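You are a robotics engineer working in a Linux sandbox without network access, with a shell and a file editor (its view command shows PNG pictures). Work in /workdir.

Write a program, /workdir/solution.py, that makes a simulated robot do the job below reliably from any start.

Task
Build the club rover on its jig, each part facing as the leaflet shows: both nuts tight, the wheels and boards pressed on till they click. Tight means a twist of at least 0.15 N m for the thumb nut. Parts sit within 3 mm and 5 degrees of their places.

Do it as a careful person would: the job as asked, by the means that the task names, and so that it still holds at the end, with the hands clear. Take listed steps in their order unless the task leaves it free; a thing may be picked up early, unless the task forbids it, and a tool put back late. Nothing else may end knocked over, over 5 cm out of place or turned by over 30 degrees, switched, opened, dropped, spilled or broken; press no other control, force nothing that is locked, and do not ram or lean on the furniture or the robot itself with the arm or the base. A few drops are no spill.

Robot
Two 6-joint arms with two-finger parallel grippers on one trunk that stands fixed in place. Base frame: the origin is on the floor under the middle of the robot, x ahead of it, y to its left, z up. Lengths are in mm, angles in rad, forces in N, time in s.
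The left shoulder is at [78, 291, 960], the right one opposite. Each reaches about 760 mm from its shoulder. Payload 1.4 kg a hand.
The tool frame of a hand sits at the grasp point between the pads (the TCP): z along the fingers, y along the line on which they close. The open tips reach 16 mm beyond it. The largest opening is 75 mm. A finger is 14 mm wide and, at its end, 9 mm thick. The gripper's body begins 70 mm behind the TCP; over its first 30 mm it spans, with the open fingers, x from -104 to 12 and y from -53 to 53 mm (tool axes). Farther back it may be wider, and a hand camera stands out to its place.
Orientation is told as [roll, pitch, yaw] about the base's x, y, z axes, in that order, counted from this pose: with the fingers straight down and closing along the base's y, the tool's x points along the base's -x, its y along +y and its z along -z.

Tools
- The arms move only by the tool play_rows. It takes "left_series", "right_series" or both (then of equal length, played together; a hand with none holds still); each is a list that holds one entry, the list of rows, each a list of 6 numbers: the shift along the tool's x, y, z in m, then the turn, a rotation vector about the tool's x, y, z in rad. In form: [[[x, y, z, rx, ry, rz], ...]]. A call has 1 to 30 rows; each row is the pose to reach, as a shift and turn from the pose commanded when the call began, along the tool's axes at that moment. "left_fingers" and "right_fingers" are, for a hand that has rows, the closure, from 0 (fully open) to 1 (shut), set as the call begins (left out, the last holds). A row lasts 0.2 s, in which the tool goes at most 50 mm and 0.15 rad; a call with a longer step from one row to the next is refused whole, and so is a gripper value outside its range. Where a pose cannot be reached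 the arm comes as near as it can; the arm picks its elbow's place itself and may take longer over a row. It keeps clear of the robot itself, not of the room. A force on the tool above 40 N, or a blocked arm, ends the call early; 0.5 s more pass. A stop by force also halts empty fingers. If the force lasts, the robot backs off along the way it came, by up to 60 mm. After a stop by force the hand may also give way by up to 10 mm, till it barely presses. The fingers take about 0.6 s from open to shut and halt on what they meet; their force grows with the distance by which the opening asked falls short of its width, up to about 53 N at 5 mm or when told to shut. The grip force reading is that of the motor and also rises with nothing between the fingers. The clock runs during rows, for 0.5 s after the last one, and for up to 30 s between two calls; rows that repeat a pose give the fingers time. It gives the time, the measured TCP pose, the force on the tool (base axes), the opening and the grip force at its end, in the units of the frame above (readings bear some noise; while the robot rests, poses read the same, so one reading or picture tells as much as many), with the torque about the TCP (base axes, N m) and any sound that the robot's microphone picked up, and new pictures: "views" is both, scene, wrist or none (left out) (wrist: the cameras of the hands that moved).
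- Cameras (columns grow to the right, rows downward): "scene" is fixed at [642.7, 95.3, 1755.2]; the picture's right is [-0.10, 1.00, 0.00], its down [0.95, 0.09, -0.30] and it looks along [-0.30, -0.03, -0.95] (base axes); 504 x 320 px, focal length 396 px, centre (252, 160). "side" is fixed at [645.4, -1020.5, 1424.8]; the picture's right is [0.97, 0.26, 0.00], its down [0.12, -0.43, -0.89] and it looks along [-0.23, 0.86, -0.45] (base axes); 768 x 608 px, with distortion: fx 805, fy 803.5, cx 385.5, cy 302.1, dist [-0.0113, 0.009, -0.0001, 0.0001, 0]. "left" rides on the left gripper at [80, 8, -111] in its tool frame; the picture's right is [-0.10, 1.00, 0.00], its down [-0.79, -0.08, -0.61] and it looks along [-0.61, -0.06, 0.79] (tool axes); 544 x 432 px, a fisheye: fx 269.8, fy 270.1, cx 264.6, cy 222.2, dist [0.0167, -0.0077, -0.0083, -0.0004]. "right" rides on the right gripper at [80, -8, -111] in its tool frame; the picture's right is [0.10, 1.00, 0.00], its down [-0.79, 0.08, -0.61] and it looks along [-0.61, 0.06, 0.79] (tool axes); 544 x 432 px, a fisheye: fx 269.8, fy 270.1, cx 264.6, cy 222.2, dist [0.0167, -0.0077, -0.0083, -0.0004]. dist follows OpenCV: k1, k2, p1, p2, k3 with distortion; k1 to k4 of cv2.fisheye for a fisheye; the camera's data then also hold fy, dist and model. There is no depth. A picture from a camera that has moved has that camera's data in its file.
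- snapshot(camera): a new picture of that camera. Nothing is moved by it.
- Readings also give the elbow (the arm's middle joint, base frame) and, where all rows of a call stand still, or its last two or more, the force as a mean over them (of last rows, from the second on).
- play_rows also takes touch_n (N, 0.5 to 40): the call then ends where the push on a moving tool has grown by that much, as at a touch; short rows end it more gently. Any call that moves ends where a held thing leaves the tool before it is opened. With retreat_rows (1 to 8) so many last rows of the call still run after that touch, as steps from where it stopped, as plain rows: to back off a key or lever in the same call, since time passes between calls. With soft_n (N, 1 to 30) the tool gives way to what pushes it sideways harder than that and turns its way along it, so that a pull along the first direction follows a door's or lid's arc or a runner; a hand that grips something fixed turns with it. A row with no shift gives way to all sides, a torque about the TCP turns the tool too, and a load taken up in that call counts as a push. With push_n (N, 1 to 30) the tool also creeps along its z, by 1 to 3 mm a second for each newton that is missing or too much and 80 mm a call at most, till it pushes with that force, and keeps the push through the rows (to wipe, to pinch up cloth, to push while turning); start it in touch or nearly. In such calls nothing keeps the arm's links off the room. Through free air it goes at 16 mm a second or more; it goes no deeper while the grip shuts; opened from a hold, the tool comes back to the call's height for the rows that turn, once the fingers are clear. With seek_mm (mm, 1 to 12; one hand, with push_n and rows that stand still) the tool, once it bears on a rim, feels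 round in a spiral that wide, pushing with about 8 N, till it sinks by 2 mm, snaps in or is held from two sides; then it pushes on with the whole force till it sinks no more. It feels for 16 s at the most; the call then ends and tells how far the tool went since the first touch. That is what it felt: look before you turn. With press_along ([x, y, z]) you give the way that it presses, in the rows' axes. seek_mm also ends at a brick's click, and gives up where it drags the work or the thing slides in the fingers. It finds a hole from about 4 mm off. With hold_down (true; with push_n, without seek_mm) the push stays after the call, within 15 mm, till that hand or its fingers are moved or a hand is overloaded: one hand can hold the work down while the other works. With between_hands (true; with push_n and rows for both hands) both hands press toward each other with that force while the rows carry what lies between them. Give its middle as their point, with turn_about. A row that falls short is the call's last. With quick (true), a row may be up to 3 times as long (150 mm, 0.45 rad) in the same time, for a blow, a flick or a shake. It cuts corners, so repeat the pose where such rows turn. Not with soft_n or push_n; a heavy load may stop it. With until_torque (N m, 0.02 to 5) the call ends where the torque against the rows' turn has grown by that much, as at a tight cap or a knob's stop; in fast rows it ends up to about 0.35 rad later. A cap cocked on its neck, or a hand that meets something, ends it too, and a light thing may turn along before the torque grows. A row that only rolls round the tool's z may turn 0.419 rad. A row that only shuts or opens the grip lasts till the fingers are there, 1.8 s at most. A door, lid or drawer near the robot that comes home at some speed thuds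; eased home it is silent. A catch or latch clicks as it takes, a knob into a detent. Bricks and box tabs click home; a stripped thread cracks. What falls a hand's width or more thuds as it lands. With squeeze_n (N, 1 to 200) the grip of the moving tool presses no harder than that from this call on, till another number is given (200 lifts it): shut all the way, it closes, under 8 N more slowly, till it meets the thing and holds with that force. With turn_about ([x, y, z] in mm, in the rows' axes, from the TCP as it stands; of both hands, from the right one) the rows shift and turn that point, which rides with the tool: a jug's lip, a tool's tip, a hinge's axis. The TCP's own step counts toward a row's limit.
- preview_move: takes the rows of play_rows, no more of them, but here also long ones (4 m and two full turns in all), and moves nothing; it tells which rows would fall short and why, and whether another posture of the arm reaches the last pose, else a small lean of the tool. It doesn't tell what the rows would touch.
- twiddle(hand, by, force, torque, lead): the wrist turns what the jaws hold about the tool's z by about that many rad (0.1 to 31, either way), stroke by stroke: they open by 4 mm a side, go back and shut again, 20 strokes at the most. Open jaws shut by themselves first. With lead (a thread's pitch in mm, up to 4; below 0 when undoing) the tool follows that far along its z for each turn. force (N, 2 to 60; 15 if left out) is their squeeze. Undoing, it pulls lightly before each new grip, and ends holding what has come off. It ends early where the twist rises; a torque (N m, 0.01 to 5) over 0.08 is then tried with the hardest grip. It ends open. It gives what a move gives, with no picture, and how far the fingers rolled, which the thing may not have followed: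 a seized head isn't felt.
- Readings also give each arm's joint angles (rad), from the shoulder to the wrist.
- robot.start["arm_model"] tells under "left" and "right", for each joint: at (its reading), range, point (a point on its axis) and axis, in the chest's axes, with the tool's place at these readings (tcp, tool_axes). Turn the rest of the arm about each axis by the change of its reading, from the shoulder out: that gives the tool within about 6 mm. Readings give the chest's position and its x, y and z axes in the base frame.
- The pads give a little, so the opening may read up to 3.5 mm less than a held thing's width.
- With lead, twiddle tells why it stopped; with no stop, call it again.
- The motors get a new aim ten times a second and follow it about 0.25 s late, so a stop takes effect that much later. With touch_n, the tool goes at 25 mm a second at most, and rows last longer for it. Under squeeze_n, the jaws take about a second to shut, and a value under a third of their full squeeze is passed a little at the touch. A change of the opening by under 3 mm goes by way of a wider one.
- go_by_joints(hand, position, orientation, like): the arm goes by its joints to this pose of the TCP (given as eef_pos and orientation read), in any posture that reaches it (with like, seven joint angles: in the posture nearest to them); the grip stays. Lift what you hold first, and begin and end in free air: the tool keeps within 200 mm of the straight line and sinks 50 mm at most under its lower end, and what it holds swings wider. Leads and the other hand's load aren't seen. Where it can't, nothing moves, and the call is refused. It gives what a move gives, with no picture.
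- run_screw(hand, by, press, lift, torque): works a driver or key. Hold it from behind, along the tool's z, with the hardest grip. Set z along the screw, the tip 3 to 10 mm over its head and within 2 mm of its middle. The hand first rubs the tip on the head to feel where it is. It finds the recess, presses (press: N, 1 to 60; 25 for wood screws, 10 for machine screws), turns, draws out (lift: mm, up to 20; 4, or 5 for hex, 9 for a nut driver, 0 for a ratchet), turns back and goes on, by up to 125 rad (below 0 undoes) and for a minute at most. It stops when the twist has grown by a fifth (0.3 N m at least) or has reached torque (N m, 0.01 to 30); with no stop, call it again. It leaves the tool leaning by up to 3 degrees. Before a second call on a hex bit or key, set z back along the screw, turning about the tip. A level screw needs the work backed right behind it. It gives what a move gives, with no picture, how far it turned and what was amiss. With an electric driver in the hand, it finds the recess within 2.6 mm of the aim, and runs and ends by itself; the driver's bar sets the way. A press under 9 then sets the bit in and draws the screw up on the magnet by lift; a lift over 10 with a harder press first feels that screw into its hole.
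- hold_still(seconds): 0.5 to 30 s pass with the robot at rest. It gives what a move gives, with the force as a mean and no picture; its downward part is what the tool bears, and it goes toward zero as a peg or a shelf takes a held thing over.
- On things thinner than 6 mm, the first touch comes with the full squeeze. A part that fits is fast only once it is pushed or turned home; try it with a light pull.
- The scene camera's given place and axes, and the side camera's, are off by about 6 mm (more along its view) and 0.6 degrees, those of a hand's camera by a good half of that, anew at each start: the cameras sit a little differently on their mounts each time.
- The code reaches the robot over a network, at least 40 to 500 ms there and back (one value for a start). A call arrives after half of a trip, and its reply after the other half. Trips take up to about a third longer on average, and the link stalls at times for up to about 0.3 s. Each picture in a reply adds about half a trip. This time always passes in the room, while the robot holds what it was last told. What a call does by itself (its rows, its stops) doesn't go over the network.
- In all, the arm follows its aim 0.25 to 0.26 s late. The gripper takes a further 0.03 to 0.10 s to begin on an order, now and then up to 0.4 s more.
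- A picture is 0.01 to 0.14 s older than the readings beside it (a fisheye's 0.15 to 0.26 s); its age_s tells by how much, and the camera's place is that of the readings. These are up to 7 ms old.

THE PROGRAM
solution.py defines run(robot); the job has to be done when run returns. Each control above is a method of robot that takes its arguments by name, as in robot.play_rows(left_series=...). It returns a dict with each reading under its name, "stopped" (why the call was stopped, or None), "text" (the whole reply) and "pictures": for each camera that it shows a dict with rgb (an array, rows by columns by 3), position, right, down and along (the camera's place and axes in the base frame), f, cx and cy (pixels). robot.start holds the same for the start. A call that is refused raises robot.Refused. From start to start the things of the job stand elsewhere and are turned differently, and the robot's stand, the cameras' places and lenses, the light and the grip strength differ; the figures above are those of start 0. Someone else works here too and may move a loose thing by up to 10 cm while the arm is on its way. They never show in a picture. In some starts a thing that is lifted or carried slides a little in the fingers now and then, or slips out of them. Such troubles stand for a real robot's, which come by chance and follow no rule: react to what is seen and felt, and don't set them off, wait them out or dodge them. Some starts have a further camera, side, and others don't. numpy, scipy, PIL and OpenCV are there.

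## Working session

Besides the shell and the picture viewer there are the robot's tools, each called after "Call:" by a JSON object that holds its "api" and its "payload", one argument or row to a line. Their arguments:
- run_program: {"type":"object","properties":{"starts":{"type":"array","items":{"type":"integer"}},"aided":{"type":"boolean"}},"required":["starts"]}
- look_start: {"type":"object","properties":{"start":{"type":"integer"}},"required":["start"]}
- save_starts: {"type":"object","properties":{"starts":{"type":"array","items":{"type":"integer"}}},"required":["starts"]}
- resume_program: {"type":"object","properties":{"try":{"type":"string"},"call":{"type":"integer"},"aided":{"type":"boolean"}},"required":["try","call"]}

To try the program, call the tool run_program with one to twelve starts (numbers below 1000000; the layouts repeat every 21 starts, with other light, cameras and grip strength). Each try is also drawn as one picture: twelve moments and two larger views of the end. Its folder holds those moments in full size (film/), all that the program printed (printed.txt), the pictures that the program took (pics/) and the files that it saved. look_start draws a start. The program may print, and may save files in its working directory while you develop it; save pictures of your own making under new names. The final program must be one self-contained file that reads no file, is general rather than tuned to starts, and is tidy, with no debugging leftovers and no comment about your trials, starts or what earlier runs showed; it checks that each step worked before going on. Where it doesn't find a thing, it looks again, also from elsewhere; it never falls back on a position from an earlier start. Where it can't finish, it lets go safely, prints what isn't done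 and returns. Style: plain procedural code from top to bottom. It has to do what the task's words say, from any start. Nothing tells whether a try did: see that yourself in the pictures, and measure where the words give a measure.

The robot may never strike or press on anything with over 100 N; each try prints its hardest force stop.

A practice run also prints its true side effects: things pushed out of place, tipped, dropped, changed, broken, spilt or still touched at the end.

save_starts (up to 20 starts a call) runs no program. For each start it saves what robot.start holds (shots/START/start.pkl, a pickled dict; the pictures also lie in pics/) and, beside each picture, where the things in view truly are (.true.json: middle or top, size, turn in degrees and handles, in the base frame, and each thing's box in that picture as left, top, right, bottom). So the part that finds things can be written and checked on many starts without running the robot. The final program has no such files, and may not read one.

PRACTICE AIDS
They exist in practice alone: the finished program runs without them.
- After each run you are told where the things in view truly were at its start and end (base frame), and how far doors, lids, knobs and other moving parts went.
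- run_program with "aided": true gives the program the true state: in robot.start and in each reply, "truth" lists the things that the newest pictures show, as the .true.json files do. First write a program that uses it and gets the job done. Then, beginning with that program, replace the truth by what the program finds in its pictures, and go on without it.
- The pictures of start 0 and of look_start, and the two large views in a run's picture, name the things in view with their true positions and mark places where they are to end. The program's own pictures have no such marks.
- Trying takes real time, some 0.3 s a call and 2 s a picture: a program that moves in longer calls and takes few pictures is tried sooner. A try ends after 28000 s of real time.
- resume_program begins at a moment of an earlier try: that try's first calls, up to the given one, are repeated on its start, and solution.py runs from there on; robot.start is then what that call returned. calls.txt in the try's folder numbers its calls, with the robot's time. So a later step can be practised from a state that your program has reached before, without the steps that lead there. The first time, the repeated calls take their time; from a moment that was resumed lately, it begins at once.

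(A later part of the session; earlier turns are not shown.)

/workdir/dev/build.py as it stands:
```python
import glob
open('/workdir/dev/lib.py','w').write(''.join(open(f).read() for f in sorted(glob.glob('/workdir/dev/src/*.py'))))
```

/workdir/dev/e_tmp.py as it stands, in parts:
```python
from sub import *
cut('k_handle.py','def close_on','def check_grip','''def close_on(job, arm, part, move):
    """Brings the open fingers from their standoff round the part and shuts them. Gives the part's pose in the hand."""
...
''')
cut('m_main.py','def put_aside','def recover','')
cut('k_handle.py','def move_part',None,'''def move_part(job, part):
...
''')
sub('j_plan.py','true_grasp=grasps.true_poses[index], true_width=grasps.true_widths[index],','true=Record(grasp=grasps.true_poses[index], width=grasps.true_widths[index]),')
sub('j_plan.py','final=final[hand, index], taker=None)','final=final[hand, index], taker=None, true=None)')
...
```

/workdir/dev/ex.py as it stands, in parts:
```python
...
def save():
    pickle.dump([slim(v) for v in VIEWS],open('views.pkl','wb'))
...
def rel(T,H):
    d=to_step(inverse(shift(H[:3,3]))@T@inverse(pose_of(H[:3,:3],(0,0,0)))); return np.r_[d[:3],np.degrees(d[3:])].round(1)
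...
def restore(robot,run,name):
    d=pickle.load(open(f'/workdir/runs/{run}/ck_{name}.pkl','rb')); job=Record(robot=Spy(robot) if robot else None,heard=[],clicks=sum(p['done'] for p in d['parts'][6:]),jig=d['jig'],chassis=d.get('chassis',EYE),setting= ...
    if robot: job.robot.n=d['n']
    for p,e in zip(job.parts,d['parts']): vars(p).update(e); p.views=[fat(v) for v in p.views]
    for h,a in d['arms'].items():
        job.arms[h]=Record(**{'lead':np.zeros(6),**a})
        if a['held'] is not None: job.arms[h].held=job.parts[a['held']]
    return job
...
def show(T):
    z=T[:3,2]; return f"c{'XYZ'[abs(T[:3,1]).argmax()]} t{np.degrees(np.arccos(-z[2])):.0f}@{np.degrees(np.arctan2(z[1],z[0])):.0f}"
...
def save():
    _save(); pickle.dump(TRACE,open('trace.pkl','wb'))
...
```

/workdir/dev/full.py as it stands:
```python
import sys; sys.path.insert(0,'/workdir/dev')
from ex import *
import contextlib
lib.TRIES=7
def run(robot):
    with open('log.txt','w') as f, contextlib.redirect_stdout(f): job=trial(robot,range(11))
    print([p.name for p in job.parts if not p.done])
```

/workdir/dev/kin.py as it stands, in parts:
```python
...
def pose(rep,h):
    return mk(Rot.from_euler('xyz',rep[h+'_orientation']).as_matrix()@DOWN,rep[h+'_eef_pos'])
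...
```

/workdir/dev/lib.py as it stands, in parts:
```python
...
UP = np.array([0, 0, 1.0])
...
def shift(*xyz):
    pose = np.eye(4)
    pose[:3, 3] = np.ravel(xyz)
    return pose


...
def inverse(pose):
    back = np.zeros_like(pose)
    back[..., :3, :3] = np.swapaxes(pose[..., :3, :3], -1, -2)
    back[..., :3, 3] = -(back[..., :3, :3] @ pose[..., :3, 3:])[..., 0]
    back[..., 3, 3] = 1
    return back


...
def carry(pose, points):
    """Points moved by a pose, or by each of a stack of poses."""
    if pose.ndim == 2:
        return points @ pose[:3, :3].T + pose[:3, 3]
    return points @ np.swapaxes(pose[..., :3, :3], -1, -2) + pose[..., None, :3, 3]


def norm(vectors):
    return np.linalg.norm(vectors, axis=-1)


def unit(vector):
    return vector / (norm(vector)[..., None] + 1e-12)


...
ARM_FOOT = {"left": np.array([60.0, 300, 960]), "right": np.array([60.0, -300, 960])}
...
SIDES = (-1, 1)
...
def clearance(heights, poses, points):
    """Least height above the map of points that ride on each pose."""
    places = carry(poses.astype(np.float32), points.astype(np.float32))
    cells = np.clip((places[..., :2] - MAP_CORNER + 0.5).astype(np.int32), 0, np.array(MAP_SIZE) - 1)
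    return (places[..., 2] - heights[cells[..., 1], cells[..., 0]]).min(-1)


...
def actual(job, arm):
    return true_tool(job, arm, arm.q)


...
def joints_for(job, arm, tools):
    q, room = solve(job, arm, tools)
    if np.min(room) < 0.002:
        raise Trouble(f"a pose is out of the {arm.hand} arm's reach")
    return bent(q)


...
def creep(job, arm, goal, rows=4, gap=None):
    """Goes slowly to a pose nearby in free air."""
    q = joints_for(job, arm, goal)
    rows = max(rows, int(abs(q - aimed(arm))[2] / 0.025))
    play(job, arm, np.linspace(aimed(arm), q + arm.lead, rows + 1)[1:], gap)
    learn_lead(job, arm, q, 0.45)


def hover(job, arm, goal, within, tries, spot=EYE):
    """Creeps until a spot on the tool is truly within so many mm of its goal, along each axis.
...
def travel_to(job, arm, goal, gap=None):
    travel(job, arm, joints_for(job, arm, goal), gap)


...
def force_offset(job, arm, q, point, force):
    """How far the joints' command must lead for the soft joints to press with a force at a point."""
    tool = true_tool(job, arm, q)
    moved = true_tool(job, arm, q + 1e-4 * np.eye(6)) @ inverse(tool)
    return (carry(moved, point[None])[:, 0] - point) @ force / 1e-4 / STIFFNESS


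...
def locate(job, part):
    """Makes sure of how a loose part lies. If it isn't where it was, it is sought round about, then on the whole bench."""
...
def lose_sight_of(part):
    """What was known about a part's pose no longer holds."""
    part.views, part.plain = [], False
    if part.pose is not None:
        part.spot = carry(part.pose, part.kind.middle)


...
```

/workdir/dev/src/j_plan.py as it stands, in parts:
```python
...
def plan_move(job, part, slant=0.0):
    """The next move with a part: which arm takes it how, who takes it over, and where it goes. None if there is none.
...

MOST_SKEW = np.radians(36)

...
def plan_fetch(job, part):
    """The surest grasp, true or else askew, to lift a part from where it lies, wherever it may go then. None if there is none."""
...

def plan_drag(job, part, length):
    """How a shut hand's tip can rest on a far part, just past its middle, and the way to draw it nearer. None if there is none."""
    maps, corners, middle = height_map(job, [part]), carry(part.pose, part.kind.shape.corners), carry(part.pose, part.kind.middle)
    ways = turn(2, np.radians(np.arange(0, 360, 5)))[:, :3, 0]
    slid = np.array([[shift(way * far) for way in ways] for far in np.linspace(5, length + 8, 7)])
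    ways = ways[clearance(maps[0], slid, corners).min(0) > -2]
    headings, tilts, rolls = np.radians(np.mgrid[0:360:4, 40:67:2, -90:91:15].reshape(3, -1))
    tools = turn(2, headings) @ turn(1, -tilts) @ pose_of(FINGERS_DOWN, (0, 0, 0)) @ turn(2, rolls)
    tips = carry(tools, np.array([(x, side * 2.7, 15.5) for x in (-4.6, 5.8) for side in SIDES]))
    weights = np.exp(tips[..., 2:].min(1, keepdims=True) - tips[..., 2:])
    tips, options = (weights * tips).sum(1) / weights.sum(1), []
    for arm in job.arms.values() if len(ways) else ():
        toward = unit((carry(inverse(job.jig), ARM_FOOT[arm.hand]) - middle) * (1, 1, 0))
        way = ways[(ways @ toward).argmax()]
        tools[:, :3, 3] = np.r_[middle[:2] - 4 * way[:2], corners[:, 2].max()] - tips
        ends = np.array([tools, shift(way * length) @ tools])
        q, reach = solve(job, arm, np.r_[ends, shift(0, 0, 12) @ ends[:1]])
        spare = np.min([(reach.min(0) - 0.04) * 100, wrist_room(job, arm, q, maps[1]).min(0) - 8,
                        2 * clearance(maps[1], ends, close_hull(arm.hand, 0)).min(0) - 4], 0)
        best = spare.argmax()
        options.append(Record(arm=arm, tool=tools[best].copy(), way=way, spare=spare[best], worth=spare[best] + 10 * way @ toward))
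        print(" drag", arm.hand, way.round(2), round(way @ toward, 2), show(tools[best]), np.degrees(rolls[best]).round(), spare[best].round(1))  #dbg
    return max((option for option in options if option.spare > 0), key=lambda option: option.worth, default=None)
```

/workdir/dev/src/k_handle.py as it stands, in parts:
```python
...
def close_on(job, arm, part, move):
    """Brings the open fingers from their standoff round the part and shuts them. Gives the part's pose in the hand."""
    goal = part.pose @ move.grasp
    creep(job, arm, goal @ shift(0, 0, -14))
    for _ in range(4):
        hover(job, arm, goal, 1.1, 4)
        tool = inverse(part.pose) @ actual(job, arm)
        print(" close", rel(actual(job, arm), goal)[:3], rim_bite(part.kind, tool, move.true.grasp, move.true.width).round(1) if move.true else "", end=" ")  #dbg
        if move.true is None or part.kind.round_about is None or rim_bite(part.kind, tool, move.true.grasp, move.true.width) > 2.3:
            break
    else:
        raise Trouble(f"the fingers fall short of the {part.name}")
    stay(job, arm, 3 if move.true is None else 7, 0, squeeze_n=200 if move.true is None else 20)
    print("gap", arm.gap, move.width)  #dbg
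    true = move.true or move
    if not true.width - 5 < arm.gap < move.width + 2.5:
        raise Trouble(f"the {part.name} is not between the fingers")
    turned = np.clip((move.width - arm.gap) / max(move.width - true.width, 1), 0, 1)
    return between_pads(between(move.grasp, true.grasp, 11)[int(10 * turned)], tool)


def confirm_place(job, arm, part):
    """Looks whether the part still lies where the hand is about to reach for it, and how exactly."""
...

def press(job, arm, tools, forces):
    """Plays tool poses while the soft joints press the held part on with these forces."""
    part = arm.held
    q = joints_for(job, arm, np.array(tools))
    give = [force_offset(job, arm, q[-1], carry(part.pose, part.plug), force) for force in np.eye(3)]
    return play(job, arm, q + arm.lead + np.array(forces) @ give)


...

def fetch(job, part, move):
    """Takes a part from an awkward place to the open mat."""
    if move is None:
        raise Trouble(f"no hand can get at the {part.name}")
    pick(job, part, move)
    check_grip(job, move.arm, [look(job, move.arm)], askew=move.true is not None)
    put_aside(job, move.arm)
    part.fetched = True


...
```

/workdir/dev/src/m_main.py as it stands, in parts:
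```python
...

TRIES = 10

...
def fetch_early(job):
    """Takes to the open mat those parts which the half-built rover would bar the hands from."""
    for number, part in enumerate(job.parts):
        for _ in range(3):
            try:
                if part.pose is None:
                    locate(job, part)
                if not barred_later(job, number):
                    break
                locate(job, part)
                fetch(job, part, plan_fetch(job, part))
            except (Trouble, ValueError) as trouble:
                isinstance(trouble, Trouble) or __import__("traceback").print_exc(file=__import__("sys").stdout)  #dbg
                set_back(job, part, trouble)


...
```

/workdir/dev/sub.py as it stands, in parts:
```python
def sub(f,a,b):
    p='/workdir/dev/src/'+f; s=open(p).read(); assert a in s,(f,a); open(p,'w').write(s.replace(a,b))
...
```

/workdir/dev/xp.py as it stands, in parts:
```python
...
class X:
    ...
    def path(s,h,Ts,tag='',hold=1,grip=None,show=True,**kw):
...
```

View /workdir/v/a.png

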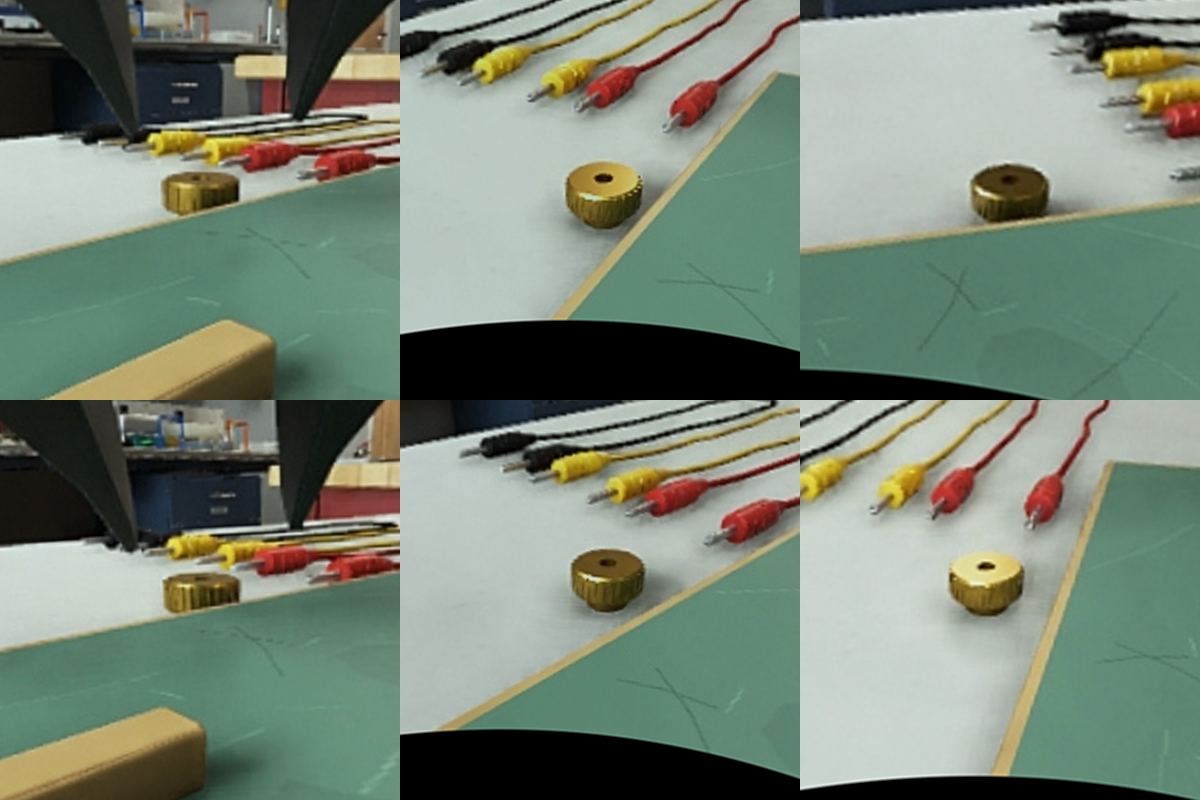

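```bash
cd /workdir/dev; cat sub.py; cat > ed.py <<'E'
from sub import *
sub('k_handle.py','''def press(job, arm, tools, forces):
    """Plays tool poses while the soft joints press the held part on with these forces."""
    part = arm.held
    q = joints_for(job, arm, np.array(tools))
    give = [force_offset(job, arm, q[-1], carry(part.pose, part.plug), force) for force in np.eye(3)]
''','''def press(job, arm, tools, forces):
    """Plays tool poses while the soft joints press the held part, or else the fingertips, on with these forces."""
    q = joints_for(job, arm, np.array(tools))
    point = carry(tools[-1], 16 * UP) if arm.held is None else carry(arm.held.pose, arm.held.plug)
    give = [force_offset(job, arm, q[-1], point, force) for force in np.eye(3)]
''')
sub('k_handle.py','''def fetch(job, part, move):''','''def draw_nearer(job, part, drag):
    """Rests the tip of a shut hand on a part at the edge of the arm's reach and draws it nearer."""
    arm, planned_for = drag.arm, carry(part.pose, part.kind.middle)
    print("## drag", part.name, arm.hand, show(drag.tool), drag.way.round(2), round(drag.spare, 1))  #dbg
    travel_to(job, arm, shift(0, 0, 15) @ drag.tool, 0)
    confirm_place(job, arm, part)
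    start = shift(carry(part.pose, part.kind.middle) - planned_for) @ drag.tool
    hover(job, arm, shift(0, 0, 4) @ start, (1.2, 1.2, 2), 5)
    print(" hover", rel(actual(job, arm), start), end="")  #dbg
    press(job, arm, [shift(0, 0, up) @ start for up in (3, 2, 1, 0, 0, 0)], np.outer((0, 0, 0, 0.6, 1.2, 1.8), -UP))
    print(" down", rel(actual(job, arm), start), end="")  #dbg
    landed = actual(job, arm)
    tools = [shift(far * drag.way) @ start for far in np.linspace(0, drag.length, 16)]
    press(job, arm, tools, [-1.8 * UP] * len(tools))
    print(" drawn", rel(actual(job, arm), start))  #dbg
    part.pose = shift((actual(job, arm) - landed)[:3, 3] * (1, 1, 0)) @ part.pose
    lose_sight_of(part)
    creep(job, arm, shift(0, 0, 25) @ actual(job, arm), 7)


def fetch(job, part, move):''')
sub('j_plan.py','Record(arm=arm, tool=tools[best].copy(), way=way,','Record(arm=arm, tool=tools[best].copy(), way=way, length=length,')
E
python3 ed.py; python3 build.py; cat > /workdir/solution.py <<'E'
import sys; sys.path.insert(0,'/workdir/dev')
from ex import *
import traceback
def run(robot):
    job=restore(robot,'056_start426','4'); part=job.parts[4]
    try:
        for n in range(2):
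            locate(job,part); print('AT',part.pose[:3,3].round(1),part.pose[2,:3].round(2))
            m=plan_fetch(job,part); print('plan',m and (m.true is not None and m.spare, m.cost))
            if n==1: break
            draw_nearer(job,part,plan_drag(job,part,40))
        fetch(job,part,m)
    except Exception: traceback.print_exc(file=sys.stdout)
    save()
E
```

```text
def sub(f,a,b):
    p='/workdir/dev/src/'+f; s=open(p).read(); assert a in s,(f,a); open(p,'w').write(s.replace(a,b))
def cut(f,a,b,new):
    p='/workdir/dev/src/'+f; s=open(p).read(); i=s.index(a); j=s.index(b,i+1) if b else len(s); open(p,'w').write(s[:i]+new+s[j:])
```

Call:
{"api": "resume_program", "payload": {
  "try": "056_start426",
  "call": 157
}}

```text
start 426: the program ran to its end; ended at 424 s after 27 calls; force stops 0; side effects: none; picture: runs/057_start426/film.png
truly, at the start (base frame, mm): battery holder middle [554.0, 268.0, 757.0], turned -10.0 degrees; gear motor middle [556.0, 132.0, 761.0], turned 39.0 degrees; gear motor middle [335.0, -90.0, 761.0], turned 50.0 degrees; motor clamp middle [626.0, 208.0, 762.0], turned -135.0 degrees; thumb nut middle [619.0, 95.0, 757.0], turned 94.0 degrees; thumb nut middle [774.0, 225.0, 747.0], turned 104.0 degrees; drive wheel middle [657.0, 36.0, 778.0], turned 135.0 degrees; drive wheel middle [431.0, -191.0, 778.0], turned -45.0 degrees; controller board middle [259.0, -43.0, 756.0], turned -28.0 degrees; line sensor middle [377.0, -339.0, 762.0], turned -21.0 degrees; sonar module middle [474.0, -152.0, 758.0], turned 38.0 degrees; rover chassis middle [499.0, -32.0, 787.0], turned -135.0 degrees; green work board middle [492.0, -25.0, 757.0], turned -135.0 degrees; knurled nut middle [264.0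, -399.0, 757.0], turned 135.0 degrees; rover leaflet middle [669.0, -257.0, 873.0], turned -133.0 degrees
truly, at the end (base frame, mm): battery holder middle [532.0, -66.0, 784.0], turned -135.0 degrees; gear motor middle [568.0, -28.0, 785.0], turned -2.0 degrees; gear motor middle [493.0, -103.0, 785.0], turned 84.0 degrees; motor clamp middle [537.0, -72.0, 800.0], turned -136.0 degrees; thumb nut middle [619.0, 95.0, 757.0], turned 94.0 degrees; thumb nut middle [400.0, -103.0, 757.0], turned 4.0 degrees; drive wheel middle [657.0, 36.0, 778.0], turned 135.0 degrees; drive wheel middle [431.0, -191.0, 778.0], turned -45.0 degrees; controller board middle [259.0, -43.0, 756.0], turned -28.0 degrees; line sensor middle [377.0, -339.0, 762.0], turned -21.0 degrees; sonar module middle [474.0, -152.0, 758.0], turned 38.0 degrees; green work board middle [492.0, -25.0, 757.0], turned -135.0 degrees; rover chassis middle [498.0, -32.0, 787.0], turned -136.0 degrees; rover leaflet middle [669.0, -257.0, 873.0], turned -133.0 degrees; knurled nut middle [264.0, -399.0, 757.0], turned 135.0 degrees; class computer middle [284.0, -552.0, 777.0], turned -45.0 degrees
truly, parts that move: brown mailer front wall turns from 90 (shut) to 0 (open) degrees: 0 at the start, 0 to 0 on the way, 0 at the end; brown mailer right front ear turns from 90 (shut) to 0 (open) degrees: -0 at the start, -0 to -0 on the way, -0 at the end
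AT [-376.5   11.6  746.5] [-0. -0.  1.]
plan (np.float64(0.091552734375), np.float64(9.785746727809217))
 drag left [ 0.09 -1.    0.  ] 0.83 cZ t52@116 90.0 26.9
 drag right [ 0.09 -1.    0.  ] 0.24 cZ t66@-176 -90.0 -119.6
## drag left thumb nut left cZ t52@116 [ 0.09 -1.    0.  ] 26.9
 refit 0.74 [1.   0.76 2.33] True [-0.1  0.3  0.2 -0.  -0.   0.4] hover [ 0.6  1.2  4.9  0.1 -0.2 -0. ] down [-0.9  1.1  1.5  0.2 -0.1 -0.3] drawn [  4.  -31.2   3.1   1.4   0.6  -1. ]
 closely left thumb nut [-372.  -20.  747.] [0.74 1.9  1.62]
AT [-372.4  -19.5  746.3] [ 0. -0.  1.]
plan (np.float64(2.3713645935058594), np.float64(7.47886407652255))
## left thumb nut left 24.0 cY t48@151 LOOSE 2.4 7.5 t 377.2
 refit 0.63 [0.68 0.69 1.81] True [ 0.1 -0.5  0.1 -0.  -0.   1.4] close [-0.5  0.8  0.2] 5.1 gap 21.9 24.0
 grip 0.6 54 [-2.2  0.3  3.3  0.6  1.9  2.7]
 grip 0.53 46 [-0.1 -0.   0.7  0.2 -0.7 -0.2]
```

```bash
cd /workdir; grep -n "LOOSE" runs/05[3-6]_*/log.txt | cut -c1-140; grep -n "CKPT" runs/056_start437/log.txt | head -7;  sed -n 1,12p runs/056_start437/log.txt | cut -c1-250
```

```text
runs/053_start266/log.txt:24:## left motor right 24.0 cX t59@83 LOOSE 4.5 4.8 t 244.4
runs/053_start266/log.txt:28:## left motor right 22.0 cX t59@84 LOOSE 4.5 4.7 t 296.3
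runs/053_start269/log.txt:61:## left thumb nut left 24.0 cX t55@104 LOOSE -1.4 11.4 t 498.6
runs/053_start269/log.txt:67:## left thumb nut right 24.0 cY t53@159 LOOSE -0.4 9.8 t 570.0
runs/053_start269/log.txt:70:## left thumb nut right 24.0 cY t54@156 LOOSE -1.2 10.5 t 608.6
runs/053_start269/log.txt:73:## left thumb nut right 24.0 cY t54@157 LOOSE -1.7 10.9 t 653.1
runs/053_start269/log.txt:76:## left thumb nut left 24.0 cX t54@102 LOOSE -1.0 10.5 t 698.9
runs/053_start269/log.txt:79:## left thumb nut left 24.0 cX t54@104 LOOSE -0.6 10.2 t 735.4
runs/053_start279/log.txt:44:## left thumb nut left 24.0 cY t53@135 LOOSE 0.2 9.3 t 331.8
runs/054_start269/log.txt:7:## left thumb nut left 24.0 cX t54@103 LOOSE -0.7 10.5 t 124.3
runs/054_start290/log.txt:7:## left thumb nut right 24.0 cY t54@149 LOOSE -0.5 11.0 t 122.3
runs/054_start290/log.txt:12:## left thumb nut left 24.0 cX t54@105 LOOSE -1.3 10.8 t 173.0
runs/054_start311/log.txt:8:## left thumb nut right 24.0 cY t54@151 LOOSE -0.7 10.4 t 131.9
runs/054_start332/log.txt:7:## left thumb nut left 24.0 cX t54@107 LOOSE -0.3 9.6 t 105.8
runs/055_start274/log.txt:143:## line sensor left 36.0 cY t9@145 LOOSE 4.5 5.9 t 1474.6
runs/055_start278/log.txt:93:## line sensor right 44.0 cY t54@23 LOOSE 4.5 5.4 t 1227.1
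runs/055_start289/log.txt:4:## battery holder right 58.0 cX t44@91 LOOSE 4.5 4.6 t 63.5
runs/055_start353/log.txt:55:## clamp right 24.0 cX t5@-122 LOOSE 4.5 4.5 t 478.1
runs/055_start353/log.txt:60:## clamp left 24.0 cY t0@134 LOOSE 4.5 4.5 t 522.2
runs/055_start353/log.txt:65:## clamp left 24.0 cY t0@-63 LOOSE 4.5 4.5 t 572.2
runs/055_start353/log.txt:70:## clamp left 24.0 cY t0@-152 LOOSE 4.5 4.5 t 612.4
runs/055_start353/log.txt:75:## clamp left 24.0 cY t1@157 LOOSE 4.5 4.5 t 660.5
runs/055_start353/log.txt:80:## clamp left 24.0 cY t0@-62 LOOSE 4.5 4.5 t 706.2
runs/055_start353/log.txt:88:## left thumb nut left 24.0 cX t54@104 LOOSE -0.4 10.1 t 778.2
runs/055_start353/log.txt:91:## left thumb nut left 24.0 cX t54@105 LOOSE -0.9 10.8 t 817.4
runs/055_start353/log.txt:94:## left thumb nut right 24.0 cY t55@164 LOOSE -0.7 10.8 t 859.6
runs/056_start420/log.txt:97:## line sensor right 36.0 cY t22@111 LOOSE 4.5 7.0 t 1075.5
runs/056_start420/log.txt:110:## sonar right 32.0 cY t45@13 LOOSE 4.5 4.7 t 1168.2
runs/056_start423/log.txt:42:## left thumb nut left 24.0 cY t54@137 LOOSE 4.2 4.9 t 324.8
runs/056_start426/log.txt:45:## left thumb nut left 24.0 cY t53@135 LOOSE 0.1 9.8 t 345.7
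runs/056_start426/log.txt:48:## left thumb nut left 24.0 cY t53@136 LOOSE 0.7 9.2 t 395.9
runs/056_start426/log.txt:52:## left thumb nut left 24.0 cX t55@125 LOOSE -1.6 11.1 t 431.5
runs/056_start426/log.txt:55:## left thumb nut left 24.0 cX t55@123 LOOSE -2.0 11.9 t 460.4
runs/056_start426/log.txt:60:## left thumb nut left 24.0 cY t54@131 LOOSE -0.3 10.8 t 515.0
runs/056_start426/log.txt:64:## left thumb nut left 24.0 cX t56@125 LOOSE -0.5 11.1 t 555.0
runs/056_start426/log.txt:67:## left thumb nut left 24.0 cX t59@106 LOOSE -0.3 11.0 t 606.0
runs/056_start437/log.txt:41:## left thumb nut left 24.0 cX t54@105 LOOSE -0.3 10.0 t 338.1
2:CKPT 0 31 t 66.7
3:CKPT E 31 t 66.7
11:CKPT 1 54 t 138.1
19:CKPT 2 78 t 177.3
27:CKPT 3 101 t 226.0
39:CKPT 4 152 t 320.7
66:CKPT 5 328 t 764.2
leaflet [  0. 185.] 0 4.08 0.45
CKPT 0 31 t 66.7
CKPT E 31 t 66.7
## battery holder left 32.0 cY t45@140 cX t45@90 3.2 t 66.7
 refit 0.47 [1.   0.51 1.53] True [ 0.3 -0.1  0.3 -0.   0.   0.3] close [-0.3  0.8  0.2]  gap 30.7 32.0
 grip 0.47 103 [-0.8 -0.1  0.3 -0.  -2.  -0.1]
 watch 310 0.0 [-0.7 -0.4 -0.5] grip 0.47 303 [-1.   0.4  1.8 -0.3  0.2  0.2]
  hover [ 1 -1] [ 0.  -2.7 -4.8] level [ 0.5 -1.2  2.4] end [-0.9 -0.6 -1.8  0.1  0.6  0.2] True
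  push 2.0 [-0.9 -0.7 -1.5]
 END 0.56 [-0.3  0.4  1. ] chassis [-0.1 -0.3  0. ] []
CKPT 1 54 t 138.1
## left motor left 18.8 cX t15@90 cX t15@90 2.3 t 138.1
```

```bash
cd /workdir/dev; cat > ed.py <<'E'
from sub import *
sub('k_handle.py','''    """Takes a part from an awkward place to the open mat."""
    if move is None:''','''    """Takes a part from an awkward place to the open mat. If the fingers hardly reach round it, it is only drawn nearer."""
    drag = plan_drag(job, part) if move is None or (move.true is not None and move.spare < 2) else None
    if drag is not None:
        return draw_nearer(job, part, drag)
    if move is None:''')
sub('k_handle.py','np.linspace(0, drag.length, 16)','np.linspace(0, DRAG, 19)')
sub('j_plan.py','way=way, length=length,','way=way,')
sub('j_plan.py','def plan_drag(job, part, length):','def plan_drag(job, part):')
sub('j_plan.py','np.linspace(5, length + 8, 7)','np.linspace(5, DRAG + 5, 7)')
sub('j_plan.py','shift(way * length)','shift(way * DRAG)')
sub('j_plan.py','MOST_SKEW = np.radians(36)','MOST_SKEW, FAR_OFF, DRAG = np.radians(36), 600.0, 50.0')
sub('j_plan.py','''    for arm in job.arms.values() if len(ways) else ():
        toward = unit((carry(inverse(job.jig), ARM_FOOT[arm.hand]) - middle) * (1, 1, 0))
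''','''    to_feet = (carry(inverse(job.jig), np.array([ARM_FOOT[hand] for hand in job.arms])) - middle) * (1, 1, 0)
    for arm, toward in zip(job.arms.values(), unit(to_feet)) if len(ways) and norm(to_feet).min() > FAR_OFF else ():
''')
sub('j_plan.py','round(way @ toward, 2), show','round(way @ toward, 2), norm(to_feet).round(), show')
E
python3 ed.py; python3 build.py; cat > /workdir/solution.py <<'E'
import sys; sys.path.insert(0,'/workdir/dev')
from ex import *
import traceback
def run(robot):
    job=restore(robot,'056_start437','4'); part=job.parts[4]
    try:
        for n in range(3):
            locate(job,part); print('AT',part.pose[:3,3].round(1),part.pose[2,:3].round(2))
            m=plan_move(job,part)
            if m is not None: print('READY'); break
            m=plan_fetch(job,part); print('plan',m and (m.true is not None and m.spare, m.cost))
            fetch(job,part,m)
    except Exception: traceback.print_exc(file=sys.stdout)
    save()
E
```

```text
(no output)
```

Call:
{"api": "resume_program", "payload": {
  "try": "056_start437",
  "call": 152
}}

```text
start 437: the program ran to its end; ended at 458 s after 43 calls; force stops 0; side effects: none; picture: runs/058_start437/film.png
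truly, at the start (base frame, mm): battery holder middle [728.0, 178.0, 761.0], turned 95.0 degrees; gear motor middle [486.0, 132.0, 761.0], turned 36.0 degrees; gear motor middle [264.0, -90.0, 761.0], turned 53.0 degrees; motor clamp middle [556.0, 208.0, 762.0], turned -135.0 degrees; thumb nut middle [481.0, 49.0, 757.0], turned 173.0 degrees; thumb nut middle [698.0, 13.0, 747.0], turned -151.0 degrees; drive wheel middle [587.0, 36.0, 778.0], turned 135.0 degrees; drive wheel middle [360.0, -191.0, 778.0], turned -45.0 degrees; controller board middle [485.0, -164.0, 762.0], turned 7.0 degrees; line sensor middle [347.0, -322.0, 762.0], turned -4.0 degrees; sonar module middle [292.0, -12.0, 758.0], turned 6.0 degrees; rover chassis middle [428.0, -32.0, 787.0], turned -135.0 degrees; green work board middle [421.0, -25.0, 757.0], turned -135.0 degrees; knurled nut middle [194.0, -399.0, 757.0], turned 135.0 degrees; rover leaflet middle [630.0, -234.0, 873.0], turned -135.0 degrees
truly, at the end (base frame, mm): battery holder middle [460.0, -67.0, 784.0], turned 44.0 degrees; gear motor middle [498.0, -29.0, 785.0], turned -2.0 degrees; gear motor middle [422.0, -103.0, 785.0], turned 83.0 degrees; motor clamp middle [466.0, -72.0, 800.0], turned -136.0 degrees; thumb nut middle [481.0, 49.0, 757.0], turned 172.0 degrees; thumb nut middle [231.0, -67.0, 757.0], turned 141.0 degrees; drive wheel middle [587.0, 36.0, 778.0], turned 135.0 degrees; drive wheel middle [360.0, -191.0, 778.0], turned -45.0 degrees; controller board middle [485.0, -164.0, 762.0], turned 7.0 degrees; line sensor middle [348.0, -322.0, 762.0], turned -4.0 degrees; sonar module middle [292.0, -12.0, 758.0], turned 6.0 degrees; green work board middle [421.0, -25.0, 757.0], turned -135.0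 degrees; rover chassis middle [427.0, -32.0, 787.0], turned -136.0 degrees; knurled nut middle [194.0, -399.0, 757.0], turned 135.0 degrees; rover leaflet middle [630.0, -234.0, 873.0], turned -135.0 degrees
truly, parts that move: brown mailer front wall turns from 90 (shut) to 0 (open) degrees: 0 at the start, 0 to 0 on the way, 0 at the end; brown mailer right front ear turns from 90 (shut) to 0 (open) degrees: -0 at the start, -0 to -0 on the way, -0 at the end
 closely left thumb nut [-223.  158.  746.] [0.68 2.11 1.37]
AT [-223.6  158.3  746.5] [0. 0. 1.]
plan (np.float64(-1.7772469520568848), np.float64(12.48240453682594))
 drag left [1. 0. 0.] 0.37 [703. 716.] cX t56@96 -15.0 -16.2
 drag right [1. 0. 0.] 0.95 [703. 716.] cX t52@136 60.0 3.6
## drag left thumb nut right cX t52@136 [1. 0. 0.] 3.6
 refit 0.59 [0.72 0.42 0.98] True [-0.   0.   0.1  0.   0.  -4.3] hover [-1.1  0.9  4.2  0.2  0.2 -0.1] down [-2.   0.4  3.   0.1  0.8 -0.4] drawn [46.8 -3.7 -5.3 -0.4  0.6 -0.2]
 closely left thumb nut [-175.  154.  747.] [0.62 2.67 1.27]
AT [-207.8  160.9  750.9] [ 0.71 -0.44 -0.54]
plan (np.float64(-0.27772998809814453), np.float64(10.798940579797868))
## left thumb nut right 24.0 cY t52@145 LOOSE -0.3 10.8 t 385.7
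 refit 0.65 [0.93 0.7  2.48] True [-0.1  0.   0.1  0.4 -1.5 -1.6] close [-1.8  2.2  0.9] 0.0  close [0.5 0.6 0.4] 2.4 gap 22.0 24.0
 grip 0.52 46 [-0.7  0.5 -0.6  1.8 -5.2  4.8]
 grip 0.7 65 [-1.8 -0.1  2.  -0.5 -1.8 -0.1]
 closely left thumb nut [ 160. -110.  757.] [0.69 3.03 1.22]
AT [ 164.2 -115.7  756.9] [-0.  0.  1.]
READY
```

```bash
cd /workdir/dev; cat > ed.py <<'E'
from sub import *
sub('j_plan.py','''    ways = ways[clearance(maps[0], slid, corners).min(0) > -2]
''','''    free = clearance(maps[0], slid, corners).min(0) > -2
    ways = ways[free & np.roll(free, 2) & np.roll(free, -2)]
''')
E
python3 ed.py; python3 build.py; cat > /workdir/solution.py <<'E'
import sys; sys.path.insert(0,'/workdir/dev')
from ex import *
import traceback
def run(robot):
    job=restore(robot,'056_start437','4'); part=job.parts[4]
    try:
        for n in range(3):
            locate(job,part); print('AT',part.pose[:3,3].round(1),part.pose[2,:3].round(2))
            m=plan_move(job,part)
            if m is not None: print('READY'); break
            m=plan_fetch(job,part); print('plan',m and (m.true is not None and m.spare, m.cost))
            if n==1: break
            fetch(job,part,m)
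    except Exception: traceback.print_exc(file=sys.stdout)
    save()
E
```

```text
(no output)
```

Call:
{"api": "resume_program", "payload": {
  "try": "056_start437",
  "call": 152
}}

```text
start 437: the program ran to its end; ended at 405 s after 25 calls; force stops 0; side effects: none; picture: runs/059_start437/film.png
truly, at the start (base frame, mm): battery holder middle [728.0, 178.0, 761.0], turned 95.0 degrees; gear motor middle [486.0, 132.0, 761.0], turned 36.0 degrees; gear motor middle [264.0, -90.0, 761.0], turned 53.0 degrees; motor clamp middle [556.0, 208.0, 762.0], turned -135.0 degrees; thumb nut middle [481.0, 49.0, 757.0], turned 173.0 degrees; thumb nut middle [698.0, 13.0, 747.0], turned -151.0 degrees; drive wheel middle [587.0, 36.0, 778.0], turned 135.0 degrees; drive wheel middle [360.0, -191.0, 778.0], turned -45.0 degrees; controller board middle [485.0, -164.0, 762.0], turned 7.0 degrees; line sensor middle [347.0, -322.0, 762.0], turned -4.0 degrees; sonar module middle [292.0, -12.0, 758.0], turned 6.0 degrees; rover chassis middle [428.0, -32.0, 787.0], turned -135.0 degrees; green work board middle [421.0, -25.0, 757.0], turned -135.0 degrees; knurled nut middle [194.0, -399.0, 757.0], turned 135.0 degrees; rover leaflet middle [630.0, -234.0, 873.0], turned -135.0 degrees
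truly, at the end (base frame, mm): battery holder middle [461.0, -66.0, 784.0], turned 45.0 degrees; gear motor middle [498.0, -28.0, 785.0], turned -1.0 degrees; gear motor middle [422.0, -102.0, 785.0], turned 84.0 degrees; motor clamp middle [466.0, -73.0, 800.0], turned -135.0 degrees; thumb nut middle [481.0, 49.0, 757.0], turned 172.0 degrees; thumb nut middle [239.0, -68.0, 757.0], turned 107.0 degrees; drive wheel middle [587.0, 36.0, 778.0], turned 135.0 degrees; drive wheel middle [360.0, -191.0, 778.0], turned -45.0 degrees; controller board middle [485.0, -164.0, 762.0], turned 7.0 degrees; line sensor middle [347.0, -322.0, 762.0], turned -4.0 degrees; sonar module middle [292.0, -12.0, 758.0], turned 6.0 degrees; green work board middle [421.0, -25.0, 757.0], turned -135.0 degrees; rover chassis middle [427.0, -32.0, 787.0], turned -136.0 degrees; knurled nut middle [194.0, -399.0, 757.0], turned 135.0 degrees; rover leaflet middle [630.0, -234.0, 873.0], turned -135.0 degrees
 closely left thumb nut [-223.  158.  746.] [0.69 2.16 1.36]
AT [-223.6  158.2  746.5] [0. 0. 1.]
plan (np.float64(-1.4171698628068725), np.float64(11.331567612308577))
 drag left [-0.98  0.17  0.  ] -0.52 [703. 716.] cZ t58@104 -90.0 -3.7
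 drag right [-0.42  0.91  0.  ] -0.69 [703. 716.] cY t66@148 15.0 -60.3
## left thumb nut left 24.0 cX t54@103 LOOSE -1.4 11.3 t 335.3
 refit 0.67 [0.44 0.67 1.02] True [-0.1 -0.   0.   0.   0.   0.6] close [-0.4 -0.3  1.1] 2.6 gap 22.1 24.0
 grip 0.7 41 [-0.9 -0.1  0.2  0.1 -3.4 -1.8]
 grip 0.63 39 [-0.1 -0.2  0.6  0.3 -1.1 -0.2]
 closely left thumb nut [ 160. -110.  757.] [0.76 2.71 1.31]
AT [ 159.4 -109.3  756.8] [-0. -0.  1.]
READY
```

```bash
cd /workdir/dev; cat > ed.py <<'E'
from sub import *
sub('j_plan.py','''    ways = ways[free & np.roll(free, 2) & np.roll(free, -2)]
''','''    ways, leeway = ways[free], np.minimum(*[np.cumprod([np.roll(free, side * n) for n in (1, 2)], 0).sum(0) for side in SIDES])[free]
''')
sub('j_plan.py','way = ways[(ways @ toward).argmax()]','way = ways[(ways @ toward + 0.15 * leeway).argmax()]')
sub('j_plan.py','if option.spare > 0), key=lambda option: option.worth','if option.spare > 0 and option.gain > 0.5), key=lambda option: option.spare + 10 * option.gain')
sub('j_plan.py','worth=spare[best] + 10 * way @ toward','gain=way @ toward')
sub('j_plan.py','''    return max((option for option in options if option.spare > 0 and option.gain > 0.5), key''','''    options = [option for option in options if option.spare > 0 and option.gain > 0.5]
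    return max(options, key''')
E
python3 ed.py; python3 build.py; cat > t55.py <<'E'
from ex import *
for run in ('056_start437','056_start426','055_start353'):
    job=restore(None,run,'4'); part=job.parts[4]
    print(run,part.pose[:3,3].round(1), job.leaflet[0][:2,3])
    d=plan_drag(job,part)
    P=part.pose
    if d:
      for far in (20,35,50):
        part.pose=shift(d.way*far)@P; m=plan_fetch(job,part); print(far,m and (m.true is not None and m.spare, m.cost))
E
export OMP_NUM_THREADS=1 OPENBLAS_NUM_THREADS=1; python3 t55.py
```

```text
056_start437 [-223.3  158.1  746.4] [  0. 185.]
 drag left [1.   0.09 0.  ] 0.29 [702. 716.] cX t54@108 0.0 -16.7
 drag right [1.   0.09 0.  ] 0.92 [702. 716.] cX t52@136 60.0 3.4
20 (np.float64(0.19189453125), np.float64(9.908787174329241))
35 (np.float64(0.05993843078613281), np.float64(10.344202944507352))
50 (np.float64(1.124922752380371), np.float64(9.181503852191671))
056_start426 [-376.5   11.6  746.5] [ 40. 180.]
 drag left [-0.17 -0.98  0.  ] 0.66 [711. 882.] cZ t52@136 -90.0 27.4
 drag right [-0.17 -0.98  0.  ] -0.02 [711. 882.] cZ t66@-172 -90.0 -121.2
20 (np.float64(3.4354248046875), np.float64(5.99438328522503))
35 (np.float64(4.04188346862793), np.float64(5.164669110044648))
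50 (False, np.float64(1.8975878175878562))
055_start353 [-223.4  157.3  746.7] [  0. 185.]
 drag left [1.   0.09 0.  ] 0.26 [687. 696.] cX t52@112 15.0 -8.8
 drag right [1.   0.09 0.  ] 0.92 [687. 696.] cX t52@136 60.0 3.7
20 (np.float64(0.5262298583984375), np.float64(9.571478027266064))
35 (np.float64(0.69390869140625), np.float64(9.572379293950613))
50 (np.float64(0.3899550437927246), np.float64(9.954822663415161))
```

```bash
cd /workdir/dev; cat > /workdir/solution.py <<'E'
import sys; sys.path.insert(0,'/workdir/dev')
from ex import *
import traceback
def run(robot):
    job=restore(robot,'056_start437','4'); part=job.parts[4]
    try:
        for n in range(5):
            locate(job,part); print('AT',part.pose[:3,3].round(1),part.pose[2,:3].round(2))
            m=plan_move(job,part)
            if m is not None: print('READY'); break
            m=plan_fetch(job,part); print('plan',m and (m.true is not None and m.spare, m.cost))
            fetch(job,part,m)
    except Exception: traceback.print_exc(file=sys.stdout)
    save()
E
```

```text
(no output)
```

Call:
{"api": "resume_program", "payload": {
  "try": "056_start437",
  "call": 152
}}

```text
start 437: the program ran to its end; ended at 482 s after 45 calls; force stops 0; side effects: none; picture: runs/060_start437/film.png
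truly, at the start (base frame, mm): battery holder middle [728.0, 178.0, 761.0], turned 95.0 degrees; gear motor middle [486.0, 132.0, 761.0], turned 36.0 degrees; gear motor middle [264.0, -90.0, 761.0], turned 53.0 degrees; motor clamp middle [556.0, 208.0, 762.0], turned -135.0 degrees; thumb nut middle [481.0, 49.0, 757.0], turned 173.0 degrees; thumb nut middle [698.0, 13.0, 747.0], turned -151.0 degrees; drive wheel middle [587.0, 36.0, 778.0], turned 135.0 degrees; drive wheel middle [360.0, -191.0, 778.0], turned -45.0 degrees; controller board middle [485.0, -164.0, 762.0], turned 7.0 degrees; line sensor middle [347.0, -322.0, 762.0], turned -4.0 degrees; sonar module middle [292.0, -12.0, 758.0], turned 6.0 degrees; rover chassis middle [428.0, -32.0, 787.0], turned -135.0 degrees; green work board middle [421.0, -25.0, 757.0], turned -135.0 degrees; knurled nut middle [194.0, -399.0, 757.0], turned 135.0 degrees; rover leaflet middle [630.0, -234.0, 873.0], turned -135.0 degrees
truly, at the end (base frame, mm): battery holder middle [461.0, -66.0, 784.0], turned 45.0 degrees; gear motor middle [498.0, -28.0, 785.0], turned -2.0 degrees; gear motor middle [422.0, -102.0, 785.0], turned 84.0 degrees; motor clamp middle [466.0, -73.0, 800.0], turned -135.0 degrees; thumb nut middle [481.0, 49.0, 757.0], turned 172.0 degrees; thumb nut middle [637.0, -51.0, 749.0], turned -172.0 degrees; drive wheel middle [587.0, 36.0, 778.0], turned 135.0 degrees; drive wheel middle [360.0, -191.0, 778.0], turned -45.0 degrees; controller board middle [485.0, -164.0, 762.0], turned 7.0 degrees; line sensor middle [347.0, -322.0, 762.0], turned -4.0 degrees; sonar module middle [292.0, -12.0, 758.0], turned 6.0 degrees; rover chassis middle [427.0, -32.0, 787.0], turned -136.0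 degrees; rover leaflet middle [630.0, -234.0, 873.0], turned -135.0 degrees; green work board middle [421.0, -25.0, 757.0], turned -135.0 degrees; red banana plug middle [764.0, 170.0, 746.0], turned -135.0 degrees; red banana plug middle [792.0, 198.0, 746.0], turned 68.0 degrees
closely left thumb nut [-223.  158.  746.] [0.68 2.13 1.38]
AT [-223.6  158.3  746.5] [0. 0. 1.]
plan (np.float64(-0.16540842326799102), np.float64(9.665028242610209))
 drag left [1.   0.09 0.  ] 0.29 [703. 716.] cX t54@112 15.0 -17.6
 drag right [1.   0.09 0.  ] 0.92 [703. 716.] cX t52@136 60.0 3.6
## drag left thumb nut right cX t52@136 [1.   0.09 0.  ] 3.6
 refit 0.57 [0.75 0.29 1.31] True [-0.1  0.   0.1  0.   0.  -2.2] hover [-0.2  1.1  5.3  0.1  0.1 -0.1] down [-1.9  1.2  3.1  0.3  0.5 -0.2] drawn [42.   2.1  2.2  0.1  1.6 -0. ]
 closely left thumb nut [-180.  159.  747.] [0.64 1.97 1.49]
AT [-180.8  157.2  746.4] [ 0. -0.  1.]
plan (np.float64(-0.5833559036254883), np.float64(9.947735502880096))
 drag left [1.   0.09 0.  ] 0.23 [687. 675.] cX t50@116 30.0 0.2
 drag right [1.   0.09 0.  ] 0.91 [687. 675.] cX t52@132 45.0 34.4
## drag left thumb nut right cX t52@132 [1.   0.09 0.  ] 34.4
 refit 0.57 [ 0.23  0.11 -0.45] False [ 0.  -0.   0.  -0.   0.   0.1] hover [-0.1  0.2  3.7  0.1 -0.1  0.1] down [-0.9  0.   1.3  0.1 -0.2  0. ] drawn [43.5  1.8  1.5  0.1  1.4  0. ]
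 closely left thumb nut [-136.  159.  746.] [0.63 2.61 1.44]
AT [-140.2  157.5  746.9] [-0.  0.  1.]
plan (np.float64(1.568002700805664), np.float64(8.459937682750763))
 drag left [1.   0.09 0.  ] 0.17 [676. 637.] cX t50@108 30.0 12.2
 drag right [1.   0.09 0.  ] 0.9 [676. 637.] cY t46@168 -30.0 50.7
## drag left thumb nut right cY t46@168 [1.   0.09 0.  ] 50.7
 refit 0.6 [1.   0.57 2.21] True [ 0.3 -0.5  0.3  0.  -0.   0.3] hover [ 0.9  0.1  3.9 -0.1 -0.1 -0.1] down [ 2.6 -1.7 -0.1 -0.2 -0.7  0. ] drawn [ 56.    1.8 -12.4  -0.6  -2.   -0.4]
 [anew 0.24 0.32 153 [-3.57 10.61 -1.74  0.04  0.02  0.02]] closely left thumb nut [-87. 161. 747.] [0.38 2.9  1.67]
AT [-131.9  161.8  749.6] [-0.31 -0.64  0.7 ]
plan (np.float64(2.942348003387451), np.float64(6.782089830865198))
## left thumb nut left 24.0 cX t48@93 LOOSE 2.9 6.8 t 460.4
 refit 0.38 [ 0.82  0.22 -0.54] True [-0.1  0.   0.  -0.  -0.   1.6]Traceback (most recent call last):
  File "solution.py", line 12, in run
    fetch(job,part,m)
    ~~~~~^^^^^^^^^^^^
  File "/workdir/dev/lib.py", line 2324, in fetch
    pick(job, part, move)
    ~~~~^^^^^^^^^^^^^^^^^
  File "/workdir/dev/lib.py", line 1986, in pick
    confirm_place(job, arm, part)
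    ~~~~~~~~~~~~~^^^^^^^^^^^^^^^^
  File "/workdir/dev/lib.py", line 1968, in confirm_place
    raise Trouble(f"the {part.name} is not where it was")
lib.Trouble: the left thumb nut is not where it was
```

```bash
cd /workdir/dev; cat > ed.py <<'E'
from sub import *
sub('k_handle.py','move.spare < 2) else None','move.spare < 1.2) else None')
sub('j_plan.py','middle[:2] - 4 * way[:2]','middle[:2] - 4.5 * way[:2]')
sub('m_main.py','TRIES = 10','TRIES = 12')
sub('m_main.py','''        for _ in range(3):
            try:
                if part.pose is None:''','''        for _ in range(4):
            try:
                if part.pose is None:''')
E
python3 ed.py; python3 build.py; sed -i 's/lib.TRIES=7/lib.TRIES=10/' full.py; cp full.py ../solution.py
```

```text
(no output)
```

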